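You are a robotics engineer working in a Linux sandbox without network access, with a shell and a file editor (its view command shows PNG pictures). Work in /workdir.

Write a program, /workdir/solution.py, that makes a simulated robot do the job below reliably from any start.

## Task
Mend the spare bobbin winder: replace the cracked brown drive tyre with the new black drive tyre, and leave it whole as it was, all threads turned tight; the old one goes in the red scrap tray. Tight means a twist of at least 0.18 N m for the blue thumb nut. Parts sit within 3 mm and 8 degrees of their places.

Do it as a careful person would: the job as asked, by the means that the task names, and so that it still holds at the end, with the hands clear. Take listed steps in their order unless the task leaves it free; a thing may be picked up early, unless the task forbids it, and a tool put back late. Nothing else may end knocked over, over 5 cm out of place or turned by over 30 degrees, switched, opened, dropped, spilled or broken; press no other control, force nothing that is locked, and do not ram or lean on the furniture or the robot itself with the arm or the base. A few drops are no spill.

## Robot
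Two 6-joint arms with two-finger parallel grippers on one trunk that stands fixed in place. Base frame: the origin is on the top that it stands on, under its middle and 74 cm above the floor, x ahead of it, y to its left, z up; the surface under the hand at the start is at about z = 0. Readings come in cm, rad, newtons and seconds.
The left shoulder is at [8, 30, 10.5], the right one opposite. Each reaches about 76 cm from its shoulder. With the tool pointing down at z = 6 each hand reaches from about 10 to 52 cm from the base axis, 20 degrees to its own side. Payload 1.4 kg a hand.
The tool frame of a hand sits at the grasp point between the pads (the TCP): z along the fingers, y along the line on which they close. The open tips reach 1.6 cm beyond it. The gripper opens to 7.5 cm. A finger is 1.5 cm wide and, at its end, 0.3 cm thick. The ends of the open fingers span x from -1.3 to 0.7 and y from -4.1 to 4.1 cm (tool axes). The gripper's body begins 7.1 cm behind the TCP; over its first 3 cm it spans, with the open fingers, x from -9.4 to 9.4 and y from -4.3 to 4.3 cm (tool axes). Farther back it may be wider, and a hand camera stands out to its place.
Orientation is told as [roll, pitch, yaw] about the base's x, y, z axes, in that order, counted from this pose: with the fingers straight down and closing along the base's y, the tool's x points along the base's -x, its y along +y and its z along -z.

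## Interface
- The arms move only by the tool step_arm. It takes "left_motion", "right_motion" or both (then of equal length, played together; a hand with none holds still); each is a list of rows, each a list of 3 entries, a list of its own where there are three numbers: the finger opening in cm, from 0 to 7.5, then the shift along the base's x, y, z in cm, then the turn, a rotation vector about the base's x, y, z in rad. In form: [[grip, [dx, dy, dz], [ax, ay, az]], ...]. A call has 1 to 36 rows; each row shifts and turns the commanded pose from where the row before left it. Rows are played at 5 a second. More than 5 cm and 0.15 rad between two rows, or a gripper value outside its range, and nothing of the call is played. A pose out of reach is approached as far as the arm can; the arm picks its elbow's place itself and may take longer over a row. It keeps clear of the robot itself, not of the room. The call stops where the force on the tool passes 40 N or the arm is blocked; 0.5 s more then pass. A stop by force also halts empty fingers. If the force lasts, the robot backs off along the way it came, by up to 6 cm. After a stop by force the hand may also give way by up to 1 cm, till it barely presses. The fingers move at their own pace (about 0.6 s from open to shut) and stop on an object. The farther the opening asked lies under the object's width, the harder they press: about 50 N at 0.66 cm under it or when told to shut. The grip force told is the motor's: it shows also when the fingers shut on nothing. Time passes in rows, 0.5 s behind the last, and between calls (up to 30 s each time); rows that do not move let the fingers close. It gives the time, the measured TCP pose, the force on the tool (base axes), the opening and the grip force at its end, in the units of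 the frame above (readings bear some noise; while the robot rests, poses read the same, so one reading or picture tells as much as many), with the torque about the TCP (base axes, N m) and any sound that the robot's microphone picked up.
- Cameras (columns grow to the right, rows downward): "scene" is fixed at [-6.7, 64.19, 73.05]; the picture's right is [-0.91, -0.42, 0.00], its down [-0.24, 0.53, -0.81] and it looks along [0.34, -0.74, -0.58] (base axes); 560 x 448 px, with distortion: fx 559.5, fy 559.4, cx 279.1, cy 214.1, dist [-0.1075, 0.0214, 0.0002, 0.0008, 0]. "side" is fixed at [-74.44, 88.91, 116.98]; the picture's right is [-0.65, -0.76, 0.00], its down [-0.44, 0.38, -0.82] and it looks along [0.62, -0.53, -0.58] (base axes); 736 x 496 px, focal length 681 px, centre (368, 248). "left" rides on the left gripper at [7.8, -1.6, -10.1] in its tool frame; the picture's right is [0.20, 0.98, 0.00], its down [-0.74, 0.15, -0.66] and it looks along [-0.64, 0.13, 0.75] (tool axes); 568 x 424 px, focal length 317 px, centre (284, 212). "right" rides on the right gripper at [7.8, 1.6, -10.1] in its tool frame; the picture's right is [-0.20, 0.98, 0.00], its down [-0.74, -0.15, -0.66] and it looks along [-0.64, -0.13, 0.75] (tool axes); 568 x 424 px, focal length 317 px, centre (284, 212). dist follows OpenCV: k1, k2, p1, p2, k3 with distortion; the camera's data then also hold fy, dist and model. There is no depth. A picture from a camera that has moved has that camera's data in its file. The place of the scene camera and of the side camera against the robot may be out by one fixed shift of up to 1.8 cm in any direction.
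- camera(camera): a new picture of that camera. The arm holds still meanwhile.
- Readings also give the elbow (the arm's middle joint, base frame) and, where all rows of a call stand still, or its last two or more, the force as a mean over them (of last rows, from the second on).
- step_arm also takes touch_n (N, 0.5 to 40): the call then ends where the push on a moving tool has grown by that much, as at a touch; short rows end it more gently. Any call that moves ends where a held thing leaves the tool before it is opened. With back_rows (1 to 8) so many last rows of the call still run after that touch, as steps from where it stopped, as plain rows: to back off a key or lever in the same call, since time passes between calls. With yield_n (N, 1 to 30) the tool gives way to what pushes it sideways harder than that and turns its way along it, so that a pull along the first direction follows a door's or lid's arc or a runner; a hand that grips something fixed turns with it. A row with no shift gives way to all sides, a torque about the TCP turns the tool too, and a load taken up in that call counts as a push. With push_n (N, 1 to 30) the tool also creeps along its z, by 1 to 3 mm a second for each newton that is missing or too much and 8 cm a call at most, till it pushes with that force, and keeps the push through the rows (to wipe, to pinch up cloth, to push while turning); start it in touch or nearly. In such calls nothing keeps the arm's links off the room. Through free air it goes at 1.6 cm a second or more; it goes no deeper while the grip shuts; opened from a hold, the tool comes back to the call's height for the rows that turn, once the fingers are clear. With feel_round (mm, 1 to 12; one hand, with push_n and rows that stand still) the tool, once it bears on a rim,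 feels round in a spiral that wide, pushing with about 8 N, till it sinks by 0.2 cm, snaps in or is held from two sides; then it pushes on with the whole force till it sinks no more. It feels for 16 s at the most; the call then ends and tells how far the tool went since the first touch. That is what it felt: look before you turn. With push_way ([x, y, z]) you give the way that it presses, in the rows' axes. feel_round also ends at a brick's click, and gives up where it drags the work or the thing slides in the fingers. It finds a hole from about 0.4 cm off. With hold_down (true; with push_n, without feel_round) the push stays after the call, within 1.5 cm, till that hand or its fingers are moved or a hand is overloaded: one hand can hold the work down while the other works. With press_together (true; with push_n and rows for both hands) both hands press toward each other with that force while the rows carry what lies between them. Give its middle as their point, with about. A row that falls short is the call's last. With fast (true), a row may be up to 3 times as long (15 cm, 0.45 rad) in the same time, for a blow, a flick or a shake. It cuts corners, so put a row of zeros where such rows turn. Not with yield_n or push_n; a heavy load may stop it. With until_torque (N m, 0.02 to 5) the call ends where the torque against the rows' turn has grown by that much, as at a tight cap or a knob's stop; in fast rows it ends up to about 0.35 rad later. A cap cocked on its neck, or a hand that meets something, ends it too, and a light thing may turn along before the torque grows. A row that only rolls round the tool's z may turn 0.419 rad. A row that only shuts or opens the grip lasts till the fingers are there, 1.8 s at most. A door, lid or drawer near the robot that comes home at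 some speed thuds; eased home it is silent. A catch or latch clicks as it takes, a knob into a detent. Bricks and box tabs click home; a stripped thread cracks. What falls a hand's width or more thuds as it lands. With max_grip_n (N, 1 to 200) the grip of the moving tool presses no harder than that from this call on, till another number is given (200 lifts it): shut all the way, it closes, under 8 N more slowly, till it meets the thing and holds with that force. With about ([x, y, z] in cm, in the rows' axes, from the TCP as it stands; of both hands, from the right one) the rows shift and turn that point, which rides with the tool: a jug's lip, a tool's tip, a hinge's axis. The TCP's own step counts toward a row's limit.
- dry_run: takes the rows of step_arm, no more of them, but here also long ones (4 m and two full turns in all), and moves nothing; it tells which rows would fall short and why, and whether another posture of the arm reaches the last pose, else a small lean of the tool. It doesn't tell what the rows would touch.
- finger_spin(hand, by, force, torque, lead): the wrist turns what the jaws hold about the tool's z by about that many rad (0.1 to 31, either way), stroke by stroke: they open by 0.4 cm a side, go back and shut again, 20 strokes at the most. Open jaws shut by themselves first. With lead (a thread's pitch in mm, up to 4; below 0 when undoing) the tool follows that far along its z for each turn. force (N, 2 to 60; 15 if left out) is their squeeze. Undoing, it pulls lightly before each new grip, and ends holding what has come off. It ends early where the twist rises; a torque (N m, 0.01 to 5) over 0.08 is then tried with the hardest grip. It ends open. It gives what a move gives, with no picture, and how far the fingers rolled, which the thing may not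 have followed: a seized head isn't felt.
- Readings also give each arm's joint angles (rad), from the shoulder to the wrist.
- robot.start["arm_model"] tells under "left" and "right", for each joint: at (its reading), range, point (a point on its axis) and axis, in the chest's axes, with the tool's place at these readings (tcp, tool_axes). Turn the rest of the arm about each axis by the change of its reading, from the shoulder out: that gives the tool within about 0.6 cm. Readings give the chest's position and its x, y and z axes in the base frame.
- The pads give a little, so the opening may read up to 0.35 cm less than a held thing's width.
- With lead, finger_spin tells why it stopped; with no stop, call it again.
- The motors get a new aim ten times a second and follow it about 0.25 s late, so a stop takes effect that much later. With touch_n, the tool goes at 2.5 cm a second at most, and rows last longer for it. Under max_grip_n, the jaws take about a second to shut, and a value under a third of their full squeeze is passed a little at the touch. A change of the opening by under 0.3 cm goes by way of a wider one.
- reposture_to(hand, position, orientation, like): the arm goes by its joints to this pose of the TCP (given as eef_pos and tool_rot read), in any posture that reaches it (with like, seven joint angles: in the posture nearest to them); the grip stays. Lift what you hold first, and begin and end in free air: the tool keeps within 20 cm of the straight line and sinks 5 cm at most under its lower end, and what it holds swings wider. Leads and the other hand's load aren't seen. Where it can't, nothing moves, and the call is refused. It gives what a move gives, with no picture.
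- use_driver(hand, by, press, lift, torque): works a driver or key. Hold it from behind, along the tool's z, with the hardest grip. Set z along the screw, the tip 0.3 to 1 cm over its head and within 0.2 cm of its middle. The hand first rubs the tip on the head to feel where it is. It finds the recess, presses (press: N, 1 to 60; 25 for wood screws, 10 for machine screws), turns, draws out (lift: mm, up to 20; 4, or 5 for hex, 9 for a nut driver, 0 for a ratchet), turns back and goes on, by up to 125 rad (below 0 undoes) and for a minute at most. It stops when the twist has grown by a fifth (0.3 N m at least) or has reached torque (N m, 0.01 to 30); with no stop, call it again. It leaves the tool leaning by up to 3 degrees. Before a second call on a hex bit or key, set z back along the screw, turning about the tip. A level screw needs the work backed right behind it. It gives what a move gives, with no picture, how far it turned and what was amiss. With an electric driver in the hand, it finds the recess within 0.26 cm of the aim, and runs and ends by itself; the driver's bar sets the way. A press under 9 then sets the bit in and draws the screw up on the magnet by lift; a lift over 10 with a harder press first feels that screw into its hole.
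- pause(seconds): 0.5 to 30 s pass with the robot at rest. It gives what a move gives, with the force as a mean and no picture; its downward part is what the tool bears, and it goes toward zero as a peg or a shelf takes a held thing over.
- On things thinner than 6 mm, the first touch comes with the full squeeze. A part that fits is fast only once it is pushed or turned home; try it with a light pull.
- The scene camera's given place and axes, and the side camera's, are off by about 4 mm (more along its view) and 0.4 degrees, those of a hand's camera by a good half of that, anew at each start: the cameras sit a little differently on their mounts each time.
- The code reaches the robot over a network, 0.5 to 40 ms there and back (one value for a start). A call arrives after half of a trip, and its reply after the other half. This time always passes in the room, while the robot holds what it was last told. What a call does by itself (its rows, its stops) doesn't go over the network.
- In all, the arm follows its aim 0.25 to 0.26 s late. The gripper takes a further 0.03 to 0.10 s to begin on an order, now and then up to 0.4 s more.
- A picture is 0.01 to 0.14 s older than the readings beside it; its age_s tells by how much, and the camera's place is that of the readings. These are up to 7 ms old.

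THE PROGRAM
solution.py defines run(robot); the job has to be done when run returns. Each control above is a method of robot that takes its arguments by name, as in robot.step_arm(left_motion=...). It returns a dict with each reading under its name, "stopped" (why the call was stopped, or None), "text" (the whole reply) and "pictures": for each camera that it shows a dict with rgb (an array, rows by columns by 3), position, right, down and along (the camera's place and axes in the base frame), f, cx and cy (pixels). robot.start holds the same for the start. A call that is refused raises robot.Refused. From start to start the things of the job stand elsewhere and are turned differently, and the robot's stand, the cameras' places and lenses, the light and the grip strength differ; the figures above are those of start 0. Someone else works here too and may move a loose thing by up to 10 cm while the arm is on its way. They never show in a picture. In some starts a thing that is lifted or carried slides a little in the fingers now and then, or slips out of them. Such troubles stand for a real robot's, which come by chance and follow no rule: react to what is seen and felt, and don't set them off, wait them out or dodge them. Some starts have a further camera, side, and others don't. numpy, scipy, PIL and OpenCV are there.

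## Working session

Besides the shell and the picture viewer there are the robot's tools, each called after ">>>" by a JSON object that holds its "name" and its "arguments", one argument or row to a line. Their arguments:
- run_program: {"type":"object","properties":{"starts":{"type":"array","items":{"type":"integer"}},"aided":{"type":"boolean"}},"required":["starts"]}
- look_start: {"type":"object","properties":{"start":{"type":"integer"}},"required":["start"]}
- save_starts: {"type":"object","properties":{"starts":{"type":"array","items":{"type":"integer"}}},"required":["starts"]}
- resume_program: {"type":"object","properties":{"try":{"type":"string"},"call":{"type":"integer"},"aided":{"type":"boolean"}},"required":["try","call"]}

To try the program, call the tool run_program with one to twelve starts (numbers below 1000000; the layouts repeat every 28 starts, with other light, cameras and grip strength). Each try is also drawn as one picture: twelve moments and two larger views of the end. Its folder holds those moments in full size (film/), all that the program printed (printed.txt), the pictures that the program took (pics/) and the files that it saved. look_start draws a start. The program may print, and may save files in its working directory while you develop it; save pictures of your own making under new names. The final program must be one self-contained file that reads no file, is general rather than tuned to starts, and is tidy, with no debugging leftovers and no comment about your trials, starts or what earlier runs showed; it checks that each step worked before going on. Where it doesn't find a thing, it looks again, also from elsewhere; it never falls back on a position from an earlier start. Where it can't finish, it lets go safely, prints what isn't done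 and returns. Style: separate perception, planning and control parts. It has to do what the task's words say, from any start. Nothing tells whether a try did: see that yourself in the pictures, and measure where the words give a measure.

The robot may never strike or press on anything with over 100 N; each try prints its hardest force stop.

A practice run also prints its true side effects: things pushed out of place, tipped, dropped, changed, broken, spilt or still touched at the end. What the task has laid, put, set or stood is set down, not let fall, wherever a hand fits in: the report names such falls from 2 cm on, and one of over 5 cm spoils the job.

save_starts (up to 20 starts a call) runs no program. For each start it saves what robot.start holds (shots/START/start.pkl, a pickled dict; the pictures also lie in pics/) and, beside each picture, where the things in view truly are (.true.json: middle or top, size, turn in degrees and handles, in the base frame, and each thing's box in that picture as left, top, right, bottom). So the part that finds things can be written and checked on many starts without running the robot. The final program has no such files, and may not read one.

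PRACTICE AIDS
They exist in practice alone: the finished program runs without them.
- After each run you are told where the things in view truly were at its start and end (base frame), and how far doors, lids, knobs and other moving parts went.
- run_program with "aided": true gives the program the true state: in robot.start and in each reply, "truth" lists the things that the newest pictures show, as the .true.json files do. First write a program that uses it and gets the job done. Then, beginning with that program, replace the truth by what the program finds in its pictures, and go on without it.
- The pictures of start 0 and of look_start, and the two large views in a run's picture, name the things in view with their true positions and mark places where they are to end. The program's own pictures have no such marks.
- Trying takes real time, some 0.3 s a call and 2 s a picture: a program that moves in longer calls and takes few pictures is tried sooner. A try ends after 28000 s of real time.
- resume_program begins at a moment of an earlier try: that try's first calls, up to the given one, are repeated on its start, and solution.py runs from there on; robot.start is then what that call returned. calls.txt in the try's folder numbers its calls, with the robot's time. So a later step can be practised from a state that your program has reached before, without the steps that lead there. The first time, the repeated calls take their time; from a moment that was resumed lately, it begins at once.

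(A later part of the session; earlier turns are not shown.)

```bash
cd /workdir && ls src dev && wc -l src/* && cat src/a_head.py src/b_shapes.py
```

```text
dev:
base.py
build.sh
e1.py
e2.py
e3.py
e4.py
ed.py
fcal.py
lib.py
mont.py
ov.py
ov1.py
rcal.py
scal.py
show.py
src_008
src_013
src_016
t_acq.py
t_col.py
t_fall.py
t_feel.py
t_find.py
t_grip.py
t_held.py
t_joint.py
t_lead.py
t_nut.py
t_plan.py
t_replay.py
t_slide.py
t_tau.py
t_tyre.py
t_w.py
tail.py
tr.sh
wcal.py
x_drop.py
x_dry.py
x_noside.py

src:
a_head.py
b_shapes.py
c_view.py
d_find.py
e_plan.py
f_hand.py
g_job.py
  121 src/a_head.py
  190 src/b_shapes.py
  261 src/c_view.py
  213 src/d_find.py
  322 src/e_plan.py
  240 src/f_hand.py
  734 src/g_job.py
 2081 total
"""Replace the drive tyre of the spare bobbin winder.

The hands take the thumb nut, the collar, the clamp plate and the old tyre off the spindle, lay the
old tyre in the scrap tray, and build the stack up again round the new tyre.

The arms are soft and read their pose only roughly, so every grasp and every fit is steered by the
hand cameras: the known outlines of the parts are fitted to the pictures.

Lengths are in cm and angles in rad, in the base frame unless a name says otherwise.
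"""
from copy import copy
from dataclasses import dataclass
from functools import cached_property
from itertools import chain, islice, product

import cv2
import numpy as np
from numpy.lib.stride_tricks import sliding_window_view
from scipy.spatial.transform import Rotation

UP = np.array([0.0, 0.0, 1.0])
TOOL_DOWN = np.diag([-1.0, 1.0, -1.0])


# ======================================================================================================
# Geometry
# ======================================================================================================

def unit(vectors):
    vectors = np.asarray(vectors, float)
    return vectors / np.maximum(np.linalg.norm(vectors, axis=-1, keepdims=True), 1e-12)


def length(vector):
    return float(np.linalg.norm(vector))


def wrap(angle):
    return (angle + np.pi) % (2 * np.pi) - np.pi


def turn(vector):
    """Rotation matrix of a rotation vector."""
    return cv2.Rodrigues(np.array(vector, float))[0]


def turn_vector(matrix):
    return Rotation.from_matrix(matrix).as_rotvec()


def angle_between(a, b):
    return float(np.arctan2(length(np.cross(a, b)), np.dot(a, b)))


def swing(a, b):
    """The least rotation that takes direction a to direction b."""
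    return turn(unit(np.cross(a, b)) * angle_between(a, b))


def all_round(count):
    """Directions spread evenly over the sphere, from straight up to straight down."""
    index = np.arange(count)
    up, heading = 1 - 2 * index / (count - 0.99), index * np.pi * (3 - np.sqrt(5))
    return np.c_[np.sqrt(1 - up ** 2) * np.cos(heading), np.sqrt(1 - up ** 2) * np.sin(heading), up]


class Pose:
    """A rigid frame: its origin p and its axes as the columns of R."""

    def __init__(self, p=(0, 0, 0), R=None):
        self.p = np.array(p, float)
        self.R = np.eye(3) if R is None else np.array(R, float)

    def __matmul__(self, other):
        return Pose(self.at(other.p), self.R @ other.R)

    def at(self, local):
        return np.asarray(local, float) @ self.R.T + self.p

    def local(self, points):
        return (np.asarray(points, float) - self.p) @ self.R

    def inverse(self):
        return Pose(-self.p @ self.R, self.R.T)

    def shifted(self, shift):
        return Pose(self.p + shift, self.R)

    def moved(self, step):
        return Pose(self.p + step[:3], turn(step[3:]) @ self.R)

    def step_to(self, other):
        return np.r_[other.p - self.p, turn_vector(other.R @ self.R.T)]

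    @property
    def axis(self):
        return self.R[:, 2]

    @property
    def yaw(self):
        level = swing(self.axis, UP) @ self.R
        return float(np.arctan2(level[1, 0], level[0, 0]))


def upright(point, yaw=0.0, axis=UP):
    """The frame at a point that is turned by yaw and then leans its z to the axis."""
    return Pose(point, swing(UP, axis) @ turn(yaw * UP))


def raised(height):
    return Pose(height * UP)


def pitched(angle):
    return Pose(R=turn((0, angle, 0)))


def level_distance(a, b):
    return length(np.subtract(a[:2], b[:2]))


# ======================================================================================================
# Perception: shapes
# ======================================================================================================

def line_samples(start, end, weight, spacing=0.2):
    """Edge samples along a straight line, as rows of point, tangent and weight."""
    start, end = np.asarray(start, float), np.asarray(end, float)
    count = max(1, int(length(end - start) / spacing))
    points = start + np.outer((np.arange(count) + 0.5) / count, end - start)
    return np.c_[points, np.tile(np.r_[unit(end - start), weight], (count, 1))]


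class Turned:
    """A shape that is round about its z axis.

    drums: (radius, bottom, top) of the cylinders it is stacked from; rims: (radius, height, weight) of
    the circles that show as edges; bore: radius of the hole through it.
    """

    def __init__(self, drums, rims, bore=0.0):
        self.drums, self.rims, self.bore = drums, rims, bore
        self.radius = max(drum[0] for drum in drums)
        self.height = max(drum[2] for drum in drums)

    def edges(self, eye):
        rows = []
        for radius, height, weight in self.rims:
            angle = np.linspace(0, 2 * np.pi, int(16 + 32 * radius), endpoint=False)
            cos, sin, one = np.cos(angle), np.sin(angle), np.ones_like(angle)
            rows.append(np.c_[radius * cos, radius * sin, height * one, -sin, cos, 0 * one, weight * one])
        for radius, bottom, top in self.drums:
            if length(eye[:2]) > 1.5 * radius and top - bottom > 0.5:
                for side in (-1, 1):
                    angle = np.arctan2(eye[1], eye[0]) + side * np.arccos(radius / length(eye[:2]))
                    x, y = radius * np.cos(angle), radius * np.sin(angle)
                    rows.append(line_samples((x, y, bottom), (x, y, top), 0.7))
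        return np.vstack(rows)

    def hides(self, points, eye, margin):
        """Which of the points lie behind the shape, grown by the margin, as seen from the eye."""
        way = eye - points
        rise = np.where(np.abs(way[:, 2]) < 1e-6, 1e-6, way[:, 2])
        nearest = -np.sum(points[:, :2] * way[:, :2], 1) / np.maximum(np.sum(way[:, :2] ** 2, 1), 1e-9)

        def radius_at(share):
            return np.linalg.norm(points[:, :2] + share[:, None] * way[:, :2], axis=1)

        hidden = np.zeros(len(points), bool)
        for radius, bottom, top in self.drums:
            ends = np.stack([bottom - margin - points[:, 2], top + margin - points[:, 2]]) / rise
            first, last = np.clip(np.sort(ends, axis=0), 0, 1)
            meets = radius_at(np.clip(nearest, first, last)) < radius + margin
            through = np.maximum(radius_at(first), radius_at(last)) < self.bore - margin
            hidden |= (last > first) & meets & ~through
        return hidden


class Block:
    """A box with rounded edges."""

    def __init__(self, middle, size, rounding):
        self.middle, self.half, self.rounding = np.array(middle, float), np.array(size) / 2, rounding

    def edges(self, eye):
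        core, rows = self.half - self.rounding, []
        for along, across in ((0, [1, 2]), (1, [0, 2]), (2, [0, 1])):
            for signs in ((1, 1), (1, -1), (-1, 1), (-1, -1)):
                corner = self.middle[across] + core[across] * signs
                sight = eye[across] - corner
                for side in (-1, 1):
                    angle = np.arctan2(sight[1], sight[0]) + side * np.arccos(min(1, self.rounding / length(sight)))
                    normal = np.array([np.cos(angle), np.sin(angle)])
                    if np.all(normal * signs >= 0):
                        start, end = self.middle - core, self.middle + core
                        start[across] = end[across] = corner + self.rounding * normal
                        on_ground = along != 2 and signs[1] < 0
                        rows.append(line_samples(start, end, 0.4 if on_ground else 1.0))
        return np.vstack(rows)

    def hides(self, points, eye, margin):
        half, way = self.half - self.rounding + np.reshape(margin, (-1, 1)), eye - points
        ends = np.stack([self.middle - half - points, self.middle + half - points]) / np.where(way == 0, 1e-6, way)
        first, last = np.clip(np.sort(ends, axis=0), 0, 1)
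        return last.min(1) > first.max(1)


class Fingers:
    """The two fingers at an opening, in the tool frame; y counts outward from a finger's inner face."""

    OUTER = np.array([(0.57, 2.39, -6.0), (0.57, 2.39, -5.12), (0.57, 0.74, -1.19), (0.54, 0.26, 1.61)])
    INNER = np.array([(0.34, 0.02, 1.61), (-0.71, -0.05, 1.37), (-5.24, 0.21, -3.74)])
    ROOT = np.array([(0.55, 0.0, -6.1), (0.55, 0.0, -7.5), (0.3, 2.5, -7.5)])

    def __init__(self, opening):
        self.opening = opening

    def place(self, corners, side):
        return (corners + (0, self.opening / 2, 0)) * (1, side, 1)

    def faces(self):
        front = np.vstack([self.OUTER, self.INNER[:1], self.ROOT])
        inner = np.vstack([self.INNER, (-6.0, 0.0, -6.1), self.ROOT[:1]])
        return [self.place(face, side) for face in (front, inner) for side in (-1, 1)]

    def edges(self, eye):
        lines = [self.place(self.OUTER[1:], side) for side in (-1, 1)]
        lines += [self.place(self.INNER, side) for side in (-1, 1) if self.opening / 2 - side * eye[1] > 1.9]
        return np.vstack([line_samples(a, b, 1.0, 0.1)[1:-1] for line in lines for a, b in zip(line, line[1:])])

    def hides(self, points, eye, margin):
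        return np.zeros(len(points), bool)


NUT_SHAPE = Turned([(1.43, 0.15, 1.58), (1.55, 0.33, 1.4)],
                   [(1.458, 0.151, 0.7), (1.45, 1.584, 1.0), (0.42, 1.49, 1.0)], bore=0.52)
COLLAR_SHAPE = Turned([(0.99, 0.02, 1.0)], [(0.993, 0.01, 0.7), (1.006, 1.006, 1.0), (0.448, 1.046, 1.0)], bore=0.45)
PLATE_SHAPE = Turned([(2.3, 0.0, 0.29), (1.2, 0.29, 1.28)],
                     [(2.304, 0.3, 1.0), (1.206, 1.284, 0.4), (0.44, 1.35, 1.0), (2.3, 0.0, 0.6), (0.44, 0.0, 0.6)],
                     bore=0.45)
TYRE_SHAPE = Turned([(2.5, 0.0, 1.12), (2.78, 0.19, 0.9)],
                    [(2.786, 0.18, 1.0), (2.803, 0.907, 1.0), (1.54, 1.12, 1.0), (1.54, 0.0, 0.5)], bore=1.54)
HUB_SHAPE = Turned([(2.2, 3.8, 4.12), (1.37, 4.12, 5.16), (0.39, 5.16, 8.54)],
                   [(2.24, 4.12, 0.5), (1.376, 5.168, 0.3), (0.41, 8.543, 0.5)])
BOBBIN_SHAPE = Turned([(1.04, 4.4, 4.5)], [(1.04, 4.515, 0.5)])
BODY_SHAPE = Block((2.18, 0.0, 1.7), (13.69, 8.49, 3.0), 0.73)

MAT_TOP = 1.2
BODY_HEIGHT = 3.15
HUB_HEIGHT = 5.3
SPINDLE_HEIGHT = 8.7
THREAD_PITCH = 0.125
BOBBIN_PLACE = Pose((7.0, 1.4, 0.0))
TRAY_SIZE = (12.0, 10.0)
TRAY_FLOOR, TRAY_HEIGHT = 0.4, 2.2


@dataclass(frozen=True)
class Band:
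    """A band round a part by which it can be gripped."""
    width: float
    height: float   # of its middle over the part's underside
    depth: float    # by which the fingertips go past its middle
    opening: float  # of the fingers as they go round it


@dataclass(frozen=True)
class Part:
    name: str
    shape: Turned
    colour: str
    seat: float       # height of its underside over the winder's foot when it is in place
    band: Band
    rim: Band = None  # a part that has a right way up is turned over by this

    @property
    def model(self):
        return [(self.shape, Pose())]

    @property
    def middle(self):
        return self.shape.height / 2 * UP

    @property
    def tip_height(self):
        return self.band.height - self.band.depth

    def extent(self, axis, way):
        """How far it stands out from its origin in a direction, with its axis pointing as given."""
        along, across = axis @ way, length(np.cross(axis, way))
        return max(radius * across + max(bottom * along, top * along) for radius, bottom, top in self.shape.drums)

    def ground(self, pose):
        """The point under it on which it rests at a pose."""
        return pose.p - self.extent(pose.axis, -UP) * UP


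TREAD = Band(5.6, 0.56, 0.56, 7.5)
NUT = Part("blue thumb nut", NUT_SHAPE, "blue", 7.9, Band(3.15, 0.8, 0.7, 5.15))
COLLAR = Part("brass collar", COLLAR_SHAPE, "brass", 6.8, Band(2.0, 0.6, 0.3, 4.0))
PLATE = Part("clamp plate", PLATE_SHAPE, "steel", 5.4, Band(2.4, 0.95, 0.33, 3.8), Band(4.6, 0.15, 0.6, 6.8))
OLD_TYRE = Part("cracked brown tyre", TYRE_SHAPE, "brown", 4.2, TREAD)
NEW_TYRE = Part("new black tyre", TYRE_SHAPE, "black", 4.2, TREAD)


def winder_model(stack):
    """The winder with a stack on it (part: height); its origin is the foot of the spindle's axis."""
    fixed = [(BODY_SHAPE, Pose()), (HUB_SHAPE, Pose()), (BOBBIN_SHAPE, BOBBIN_PLACE)]
    return fixed + [(part.shape, raised(height)) for part, height in stack.items()]
```

```bash
cd /workdir && cat src/c_view.py src/d_find.py
```

```text
# ======================================================================================================
# Perception: pictures and outline fitting
# ======================================================================================================

class View:
    """A picture with its camera; for a hand camera also the tool's pose and the fingers in view.

    covers: pairs of a shape and its pose, for the things that may stand in front of what is looked for.
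    """

    def __init__(self, picture, tool=None, opening=None, mount=None):
        self.rgb = np.asarray(picture["rgb"])
        self.camera = Pose(picture["position"], np.c_[picture["right"], picture["down"], picture["along"]])
        self.tool, self.fingers = tool, None if opening is None else Fingers(opening)
        if mount is not None:
            self.camera = tool @ mount
        self.covers = []
        self.focal = np.array([picture["f"], picture.get("fy", picture["f"])])
        self.centre = np.array([picture["cx"], picture["cy"]]) - 0.5
        self.radial = np.asarray(picture.get("dist", (0.0, 0.0)), float)[:2]

    def taken_from(self, tool):
        """The same picture, with the tool that took it at another pose."""
        view, move = copy(self), tool @ self.tool.inverse()
        view.tool, view.camera = tool, move @ self.camera
        view.covers = [(shape, move @ pose) for shape, pose in self.covers]
        return view

    def past(self, covers):
        """The same picture, with these covers."""
        view = copy(self)
        view.covers = covers
        return view

    def stretch(self, flat):
        square = np.minimum(np.sum(flat ** 2, -1, keepdims=True), 1.5)
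        return 1 + self.radial[0] * square + self.radial[1] * square ** 2

    def project(self, points):
        local = self.camera.local(points)
        flat = local[..., :2] / np.maximum(local[..., 2:], 0.3)
        return flat * self.stretch(flat) * self.focal + self.centre

    def ray(self, pixels):
        flat = seen = (np.asarray(pixels, float) - self.centre) / self.focal
        for _ in range(6):
            flat = seen / self.stretch(flat)
        return unit(np.concatenate([flat, np.ones_like(flat[..., :1])], -1) @ self.camera.R.T)

    def on_level(self, pixels, height):
        """Where the rays through the pixels meet a level plane."""
        ray = self.ray(pixels)
        return self.camera.p + ray * (height - self.camera.p[2]) / np.minimum(ray[..., 2:], -1e-3)

    def scale(self, point):
        """Pixels to a centimetre at a point."""
        return self.focal[0] / max(self.camera.local(point)[2], 1.0)

    @cached_property
    def clear(self):
        """Mask of the pixels that are off the picture's border and not covered by the hand itself."""
        mask = np.zeros(self.rgb.shape[:2], np.uint8)
        mask[2:-2, 2:-2] = 1
        if self.fingers is not None:
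            mask[int(0.8 * len(mask)):] = 0
            for face in self.fingers.faces():
                cv2.fillPoly(mask, [np.round(self.project(self.tool.at(face))).astype(np.int32)], 0)
        return cv2.erode(mask, np.ones((5, 5), np.uint8))

    def sees(self, points, margin=0.1):
        seen = read_pixels(self.clear, self.project(points)) > 0
        for shape, pose in self.covers:
            seen[seen] = ~shape.hides(pose.local(points[seen]), pose.local(self.camera.p), margin)
        return seen

    @cached_property
    def slopes(self):
        """Change of brightness and of two colour differences, across and down, against the local light."""
        red, green, blue = cv2.split(cv2.GaussianBlur(self.rgb.astype(np.float32), (0, 0), 0.7))
        grey = (red + green + blue) / 3
        planes = cv2.merge([grey, 1.3 * (red - green), 1.1 * (blue - (red + green) / 2)])
        light = cv2.GaussianBlur(grey, (0, 0), 8)[..., None] + 40
        return [cv2.Scharr(planes, cv2.CV_32F, *way) / (32 * light) for way in ((1, 0), (0, 1))]

    @cached_property
    def edge_maps(self):
        """For each of a fan of directions, how clearly an edge runs across it close to each pixel."""
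        across, down = self.slopes
        angles = np.arange(DIRECTIONS) * np.pi / DIRECTIONS
        strengths = np.array([np.linalg.norm(np.cos(angle) * across + np.sin(angle) * down, axis=2) for angle in angles])
        votes = edge_vote(np.maximum(strengths - 2 * np.roll(strengths, DIRECTIONS // 2, 0), 0)).astype(np.float32)
        return np.array([np.pad(cv2.dilate(each * self.clear, np.ones((3, 3), np.uint8)), SWEEP) for each in votes])

    @cached_property
    def colours(self):
        """Masks of the colours that matter, with the green mat as the reference for tint and brightness."""
        red, green, blue = cv2.split(np.log(cv2.GaussianBlur(self.rgb.astype(np.float32), (0, 0), 1.0) + 6))
        warm, cold, bright = red - green, blue - green, (red + green + blue) / 3 - 4.45
        mat = (warm < -0.22) & (cold < -0.05)
        if mat.sum() > 1500:
            warm = warm - np.clip(np.median(warm[mat]) + 0.35, -0.08, 0.08)
            cold = cold - np.clip(np.median(cold[mat]) + 0.18, -0.1, 0.1)
            bright = bright - np.median(bright[mat])
        neutral = (np.abs(warm) < 0.17) & (np.abs(cold) < 0.2)
        return {
            "green": (warm < -0.17) & (cold < 0.0) & (cold > -0.5),
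            "blue": (warm < -0.12) & (cold > 0.28),
            "red": (warm > 0.6) & (cold > -0.45),
            "brass": (warm > -0.1) & (warm < 0.6) & (cold < -0.62),
            "brown": (warm > 0.16) & (warm < 0.6) & (cold < -0.25) & (cold > -0.7),
            "black": neutral & (bright < -0.05),
            "steel": neutral & (cold > -0.05),
            "grey": neutral & (bright > -0.2),
        }

    def edge_strength(self, pixels, normals):
        """Sharpness of edges at rows of pixels, each row taken across its own normal."""
        grid = np.ascontiguousarray(pixels, np.float32)
        across, down = (cv2.remap(slope, grid, None, cv2.INTER_CUBIC) for slope in self.slopes)
        normals = normals.astype(np.float32)
        change = across * normals[:, None, :1] + down * normals[:, None, 1:]
        return np.sqrt(np.einsum("ijk,ijk->ij", change, change))


def read_pixels(image, pixels):
    """Values of a one-channel image at pixels; 0 outside it."""
    column, row = np.round(np.moveaxis(pixels, -1, 0)).astype(int)
    inside = (column >= 0) & (column < image.shape[1]) & (row >= 0) & (row < image.shape[0])
    return np.where(inside, image[row * inside, column * inside], 0)


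EDGE_LEVEL = 0.025
DIRECTIONS = 16
SWEEP = 48  # pixels
MIN_SAMPLES = 20


def edge_vote(strength):
    return strength ** 2 / (strength ** 2 + EDGE_LEVEL ** 2)


class Outline:
    """The edges of a model (pairs of a shape and its pose in the model) that a view can see."""

    def __init__(self, view, model, pose):
        placed = [(shape, pose @ seat) for shape, seat in model]
        rows = []
        for number, (shape, frame) in enumerate(placed):
            edges = shape.edges(frame.local(view.camera.p))
            rows.append(np.c_[frame.at(edges[:, :3]), edges[:, 3:6] @ frame.R.T, edges[:, 6], np.full(len(edges), number)])
        rows = np.vstack(rows)
        rows = rows[view.sees(rows[:, :3])]
        for number, (shape, frame) in enumerate(placed):
            margin = np.where(rows[:, 7] == number, -0.01, 0.1)
            rows = rows[~shape.hides(frame.local(rows[:, :3]), frame.local(view.camera.p), margin)]
        self.view, self.points, self.weights = view, rows[:, :3], rows[:, 6]
        self.pixels = view.project(self.points)
        tangents = unit(view.project(self.points + 0.01 * rows[:, 3:6]) - self.pixels)
        self.normals = tangents[:, ::-1] * (1, -1)

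    def __len__(self):
        return len(self.points)

    def votes(self, shifts, stride=1):
        """How well the outline lies on edges of the picture after each shift (pixels), from 0 to 1."""
        pixels, normals, weights = self.pixels[::stride, None] + shifts, self.normals[::stride], self.weights[::stride]
        across = self.view.edge_strength(pixels, normals)
        along = self.view.edge_strength(pixels, normals[:, ::-1] * (1, -1))
        return weights @ edge_vote(np.maximum(across - along, 0)) / weights.sum()

    def sweep(self):
        """The shift (pixels), over a wide field, at which the outline lies best on edges; and its vote."""
        fields = sliding_window_view(self.view.edge_maps, (2 * SWEEP + 1,) * 2, axis=(1, 2))[..., ::2, ::2]
        directions = np.round(np.arctan2(*self.normals[::2, ::-1].T) / np.pi * DIRECTIONS).astype(int) % DIRECTIONS
        columns, rows = np.round(self.pixels[::2].T).astype(int)
        votes = fields[directions, rows, columns].mean(0)
        return 2 * np.array(np.unravel_index(np.argmax(votes), votes.shape))[::-1] - SWEEP, float(votes.max())

    def edges_near(self, reach, count):
        """For each sample the strongest edges within reach along its normal: their offsets and votes."""
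        offsets = np.arange(-reach - 0.5, reach + 0.6, 0.5)
        strength = self.view.edge_strength(self.pixels[:, None] + offsets[:, None] * self.normals[:, None], self.normals)
        before, here, after = strength[:, :-2], strength[:, 1:-1], strength[:, 2:]
        strongest = cv2.dilate(np.ascontiguousarray(here), np.ones((1, 15), np.uint8)) + 1e-6
        votes = edge_vote(here) * np.sqrt(here / strongest) * ((here >= before) & (here > after))
        places = offsets[1:-1] + np.clip(0.25 * (after - before) / np.maximum(2 * here - before - after, 1e-6), -0.5, 0.5)
        best = np.argsort(-votes, axis=1)[:, :count]
        return np.take_along_axis(places, best, 1), np.take_along_axis(votes, best, 1)

    def motion(self, origin):
        """Pixels that each sample moves along its normal for a shift of the model and a turn about origin."""
        shifts = np.stack([np.sum((self.view.project(self.points + step) - self.pixels) * self.normals, 1) / 0.01
                           for step in 0.01 * np.eye(3)], 1)
        return np.c_[shifts, np.cross(self.points - origin, shifts)]


@dataclass
class Fit:
    pose: Pose
    quality: float
    samples: int

    @property
    def merit(self):
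        return self.quality * self.samples ** 0.3


def spread_of(level, height, tilt, heading=1e-3):
    """Standard deviations of a pose: its shift and its turn along the base's axes."""
    return np.array([level, level, height, tilt, tilt, heading])


def slide_outline(view, model, pose, reach):
    """The pose, shifted level by up to reach, at which the model lies best on the picture's edges."""
    outline = Outline(view, model, pose)
    if len(outline) < MIN_SAMPLES:
        return pose
    anchor = outline.points.mean(0)
    span = reach * view.scale(anchor)
    steps = 1.5 * np.arange(-int(span / 1.5), int(span / 1.5) + 1)
    shifts = np.stack(np.meshgrid(steps, steps), -1).reshape(-1, 2)
    shifts = shifts[np.linalg.norm(shifts, axis=1) <= span]
    votes = outline.votes(shifts, 1 + len(outline) // 150) * (1 - 0.1 * np.sum(shifts ** 2, 1) / span ** 2)
    return pose.shifted(view.on_level(view.project(anchor) + shifts[np.argmax(votes)], anchor[2]) - anchor)


def fit_round(outlines, pose, expected, spread, reach, tries):
    """One linearised round of fitting, from several trial poses at once; gives the best."""
    motion = np.vstack([outline.motion(pose.p) for outline in outlines])
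    weights = np.concatenate([outline.weights for outline in outlines])
    offsets, votes = map(np.vstack, zip(*(outline.edges_near(3 * reach + 1, 4) for outline in outlines)))
    hold, wanted = np.diag(1 / spread ** 2), pose.step_to(expected)
    scatter = np.linalg.inv(hold + 6 * motion.T @ motion / (len(motion) * (1.3 * reach) ** 2))
    steps = np.random.default_rng(0).standard_normal((tries, 6)) @ np.linalg.cholesky(scatter).T
    steps[0] = 0
    for width in np.geomspace(max(0.7 * reach, 1.0), 0.9, 4 + 2 * int(reach)):
        gaps = offsets - (steps @ motion.T)[..., None]
        shares = votes / (1 + (gaps / (1.5 * width)) ** 2) ** 3
        shares *= weights[:, None] / (shares.sum(2, keepdims=True) + 0.3) / (2 * width)
        matrices = hold + (motion.T * shares.sum(2)[:, None]) @ motion
        steps = np.linalg.solve(matrices, (hold @ wanted + (shares * offsets).sum(2) @ motion)[..., None])[..., 0]
    support = np.max(votes * np.exp(-0.5 * (offsets - (steps @ motion.T)[..., None]) ** 2), 2) @ weights
    best = np.argmax(support - np.sum(((steps - wanted) / spread) ** 2, 1))
    return Fit(pose.moved(steps[best]), support[best] / weights.sum(), len(weights))


def fit_outline(scenes, expected, spread, start=None, reach=3):
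    """Fit one pose to pairs of a view and a model, held near the expected pose within the spread.

    reach: by about how many pixels the outline at the start pose may be off.
    """
    fit = Fit(start or expected, 0.0, 0)
    for width, tries in ((reach, 12 * reach), (1, 1), (1, 1)):
        outlines = [Outline(view, model, fit.pose) for view, model in scenes]
        outlines = [outline for outline in outlines if len(outline) >= MIN_SAMPLES]
        if not outlines:
            return Fit(fit.pose, 0.0, 0)
        fit = fit_round(outlines, fit.pose, expected, spread, width, tries)
    return fit


# ======================================================================================================
# Perception: finding things
# ======================================================================================================

CELL = 0.3
CELLS = np.stack(np.meshgrid(np.arange(0, 60, CELL), np.arange(-45, 45, CELL), indexing="ij"), -1)
PART_QUALITY, WINDER_QUALITY, FALLEN_QUALITY, SURE_QUALITY = 0.45, 0.55, 0.6, 0.75


def from_above(view, colour, height):
    """Which cells of the table, taken at a height, the view sees, and which of these have the colour."""
    points = np.dstack([CELLS, np.full(CELLS.shape[:2], height)])
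    seen = view.sees(points, 0.3) & cells_near(view.camera.p, 2.5 * (view.camera.p[2] - height))
    return seen, seen & (read_pixels(view.colours[colour], view.project(points)) > 0)


def cell_sums(mask, kernel):
    return cv2.filter2D(mask.astype(np.float32), -1, kernel.astype(np.float32), borderType=cv2.BORDER_CONSTANT)


def kernel_cells(radius):
    steps = CELL * np.arange(-int(radius / CELL) - 1, int(radius / CELL) + 2)
    return np.meshgrid(steps, steps, indexing="ij")


def ring_kernel(inner, outer):
    radius = np.hypot(*kernel_cells(outer))
    ring = (radius >= inner) & (radius <= outer)
    return ring / ring.sum()


def cells_near(point, radius):
    return np.linalg.norm(CELLS - point[:2], axis=2) < radius


def spot_part(view, part, underside, region=True):
    """Likely places of a part in a region of cells, as (score, point): patches of its colour and size, the best first."""
    shape = part.shape
    seen, match = from_above(view, part.colour, underside + 0.6 * shape.height)
    face, around = ring_kernel(shape.bore, shape.radius), ring_kernel(shape.radius + 0.7, shape.radius + 1.7)
    score = cell_sums(match, face) / np.maximum(cell_sums(seen, face), 0.75)
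    score = region * (score - cell_sums(match, around) / np.maximum(cell_sums(seen, around), 0.1))
    found = []
    while len(found) < 3 and score.max() > 0.3:
        cell = np.unravel_index(np.argmax(score), score.shape)
        found.append((float(score[cell]), np.r_[CELLS[cell], underside]))
        score[cells_near(CELLS[cell], 2 * shape.radius + 1)] = 0
    return found


def mat_region(bare_mat, margin):
    """The cells within a margin of the mat, whose outline is drawn round its large bare patches."""
    solid = cv2.morphologyEx(bare_mat.astype(np.uint8), cv2.MORPH_OPEN, np.ones((11, 11), np.uint8))
    if not solid.any():
        return np.ones_like(bare_mat)
    outside = cv2.fillConvexPoly(np.ones_like(solid), cv2.convexHull(cv2.findNonZero(solid)), 0)
    return CELL * cv2.distanceTransform(outside, cv2.DIST_L2, 5) <= margin


def best_rectangle(evidence, size):
    """The place and turn of a rectangle that covers the most evidence, as (mean evidence, pose on the mat)."""
    (x, y), best = kernel_cells(length(size) / 2), None
    for yaw in np.arange(0, np.pi, np.pi / 24):
        along, across = x * np.cos(yaw) + y * np.sin(yaw), y * np.cos(yaw) - x * np.sin(yaw)
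        kernel = (np.abs(along) < size[0] / 2) & (np.abs(across) < size[1] / 2)
        score = cell_sums(evidence, kernel / kernel.sum())
        cell = np.unravel_index(np.argmax(score), score.shape)
        if best is None or score[cell] > best[0]:
            best = float(score[cell]), upright(np.r_[CELLS[cell], MAT_TOP], yaw)
    return best


def spot_tray(view):
    """The pose of the red tray's foot; None unless most of the tray shows in the view."""
    seen, red = from_above(view, "red", MAT_TOP + TRAY_HEIGHT - 0.6)
    filled = cv2.morphologyEx(red.astype(np.uint8), cv2.MORPH_CLOSE, np.ones((5, 5), np.uint8)) > 0
    share, tray = best_rectangle(filled - 0.35 * (seen & ~filled), np.add(TRAY_SIZE, 0.4))
    return tray if share > (0.4 if view.covers else 0.6) else None


def lies_in_tray(view, tyre):
    """Whether a tyre at this pose lies flat with the tray's red all round it."""
    seen, red = from_above(view.past([(TYRE_SHAPE, tyre)]), "red", tyre.p[2] + TYRE_SHAPE.height / 2)
    around = seen & cells_near(tyre.p, TYRE_SHAPE.radius + 1.3)
    return angle_between(tyre.axis, UP) < 0.3 and np.sum(red & around) > 0.65 * np.sum(around)


def spot_winder(view, region):
    """The two places at which the spindle may stand, going by the grey body on the green mat."""
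    grey, green = (from_above(view, colour, MAT_TOP + BODY_HEIGHT / 2)[1] for colour in ("grey", "green"))
    score, body = best_rectangle(region * (grey - 1.0 * green), 2 * BODY_SHAPE.half[:2] + 1)
    return [body.at((side * BODY_SHAPE.middle[0], 0, 0)) for side in (-1, 1)] if score > 0.2 else []


def colour_share(view, part, pose):
    """How much of the top or of the side of a part at this pose shows the part's colour."""
    angle = np.linspace(0, 2 * np.pi, 40, endpoint=False)
    radius, bottom, top = max(part.shape.drums)
    shares = [0.0]
    for out, height in ((0.85 * radius, top), (radius, (bottom + top) / 2)):
        ring = np.c_[out * np.cos(angle), out * np.sin(angle), np.full(40, height)]
        if height < top:
            ring = ring[~part.shape.hides(ring, pose.local(view.camera.p), -0.02)]
        points = pose.at(ring)[view.sees(pose.at(ring))]
        if len(points) > 5:
            shares.append(read_pixels(view.colours[part.colour], view.project(points)).mean())
    return float(max(shares))


def track(view, model, expected, spread, enough):
    """Fit a model near its expected pose, and in a wider field if that fit isn't good enough."""
    fit = fit_outline([(view, model)], expected, spread)
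    if fit.quality < enough:
        wider = fit_outline([(view, model)], slide_outline(view, model, expected, 1.5), 2 * spread, reach=5)
        fit = wider if wider.quality > fit.quality + 0.02 else fit
    return fit


def fit_about(view, part, guess, reach):
    """Fit a part that lies about as guessed, within reach of that place."""
    spread = spread_of(1.0, 0.6, 0.05, 0.05 * length(guess.axis[:2]) + 1e-3)
    return fit_outline([(view, part.model)], slide_outline(view, part.model, guess, reach), spread, reach=5)


def fit_fallen(view, part, grounds):
    """Fit a part that rests any way up near one of the points; seen edge on it would match any line, so that is left out."""
    def slant(axis, point):
        return np.abs(axis @ unit(view.camera.p - point))

    bare, axes = view.past([]), all_round(160)[:160 if part.rim else 88]
    for ground in grounds:
        guesses = []
        for axis in axes[slant(axes, ground) > 0.25]:
            pose = upright(ground + part.extent(axis, -UP) * UP, 0, axis)
            outline = Outline(bare, part.model, pose)
            if len(outline) > 35 * part.shape.radius:
                shift, vote = outline.sweep()
                guesses.append((vote, Pose(view.on_level(view.project(pose.p) + shift, pose.p[2]), pose.R), len(outline)))
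        guesses.sort(key=lambda guess: -guess[0])
        in_sight = (pose for _, pose, samples in guesses if len(Outline(view, part.model, pose)) > 0.6 * samples)
        for pose in islice(in_sight, 3):
            fit = fit_outline([(view, part.model)], pose, spread_of(1.0, 0.4, 0.2, 0.2), reach=4)
            if slant(fit.pose.axis, fit.pose.p) > 0.2 and fit.samples > 55 * part.shape.radius:
                yield fit


def acquire_part(view, part, expected, within, grounds=()):
    """The fits of a loose part in a close view, the best first.

    It may lie as expected or flat within a distance of that; failing these, any way up there or near the grounds.
    """
    def believable(fits, enough):
        return sorted((fit for fit in fits if fit.quality > enough and fit.samples > 35 * part.shape.radius
                       and colour_share(view, part, fit.pose) > 0.35), key=lambda fit: -fit.merit)

    ground = part.ground(expected)
    spots = [point for _, point in spot_part(view, part, ground[2], cells_near(ground, within))]
    fits = [fit_about(view, part, Pose(point), 0.8) for point in spots] + [fit_about(view, part, expected, 2.0)]
    fits = believable(fits, PART_QUALITY)
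    best = fits[0].quality if fits else 0.0
    if best < SURE_QUALITY:
        fits = believable(fit_fallen(view, part, [ground, *spots, *grounds]), max(best + 0.04, FALLEN_QUALITY)) + fits
    return fits


def quality_in(views, part, pose):
    """How well a part that lies about at a pose agrees with several views."""
    fits = [fit_about(view, part, pose, 1.2) for view in views]
    return sum(fit.quality * fit.samples for fit in fits) / max(sum(fit.samples for fit in fits), 1)


def acquire_winder(view, stack, foot):
    """Find the winder, whichever way it is turned, with its spindle standing about at foot."""
    corners = np.array([(x, y, BODY_HEIGHT) for x in np.linspace(-4, 8.4, 12) for y in np.linspace(-3.6, 3.6, 7)])

    def greyness(yaw):
        points = upright(foot, yaw).at(corners)
        pixels = view.project(points[view.sees(points)])
        return read_pixels(view.colours["grey"], pixels).sum() - 4.0 * read_pixels(view.colours["green"], pixels).sum()

    yaws = np.arange(0, 2 * np.pi, np.pi / 36)
    scores = np.array([greyness(yaw) for yaw in yaws])
    model, spread, fits = winder_model(stack), spread_of(1.0, 0.6, 0.07, 0.15), []
    for _ in range(4):
        yaw = yaws[np.argmax(scores)]
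        scores[np.abs(wrap(yaws - yaw)) < 0.5] = -np.inf
        guess = slide_outline(view, model, upright(foot, yaw), 1.5)
        rough = fit_outline([(view, model)], guess, spread, reach=8)
        fits.append(fit_outline([(view, model)], guess, spread, rough.pose, reach=5))
    best = max(fits, key=lambda fit: fit.merit)
    return best if best.samples > 150 else Fit(best.pose, 0.0, 0)


def track_held(view, held):
    """Fit a part between the fingers; gives its pose in the grip frame."""
    scenes = [(view.taken_from(GRIP.inverse()), held.part.model)]
    fit = fit_outline(scenes, held.pose, np.array([0.15, 0.04, 0.1, 0.02, 0.03, 1e-3]))
    if fit.quality < 0.65:
        wider = fit_outline(scenes, held.pose, np.array([0.5, 0.05, 0.4, 0.05, 0.3, 1e-3]), reach=10)
        fit = wider if wider.quality > fit.quality + 0.1 else fit
    return fit


def height_on_spindle(view, part, winder, lowest, highest):
    """The height, within a range, at which a part sits on the spindle, and the quality of that fit."""
    heights = np.arange(lowest, highest + 0.01, 0.05)
    outlines = [Outline(view, part.model, winder @ raised(height)) for height in heights]
    votes = [outline.votes(np.zeros((1, 2)))[0] if len(outline) >= MIN_SAMPLES else 0 for outline in outlines]
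    guess = winder @ raised(heights[np.argmax(votes)])
    fit = fit_outline([(view, part.model)], guess, spread_of(0.02, 0.2, 0.01), reach=2)
    return winder.local(fit.pose.p)[2], fit.quality * (colour_share(view, part, fit.pose) > 0.4)
```

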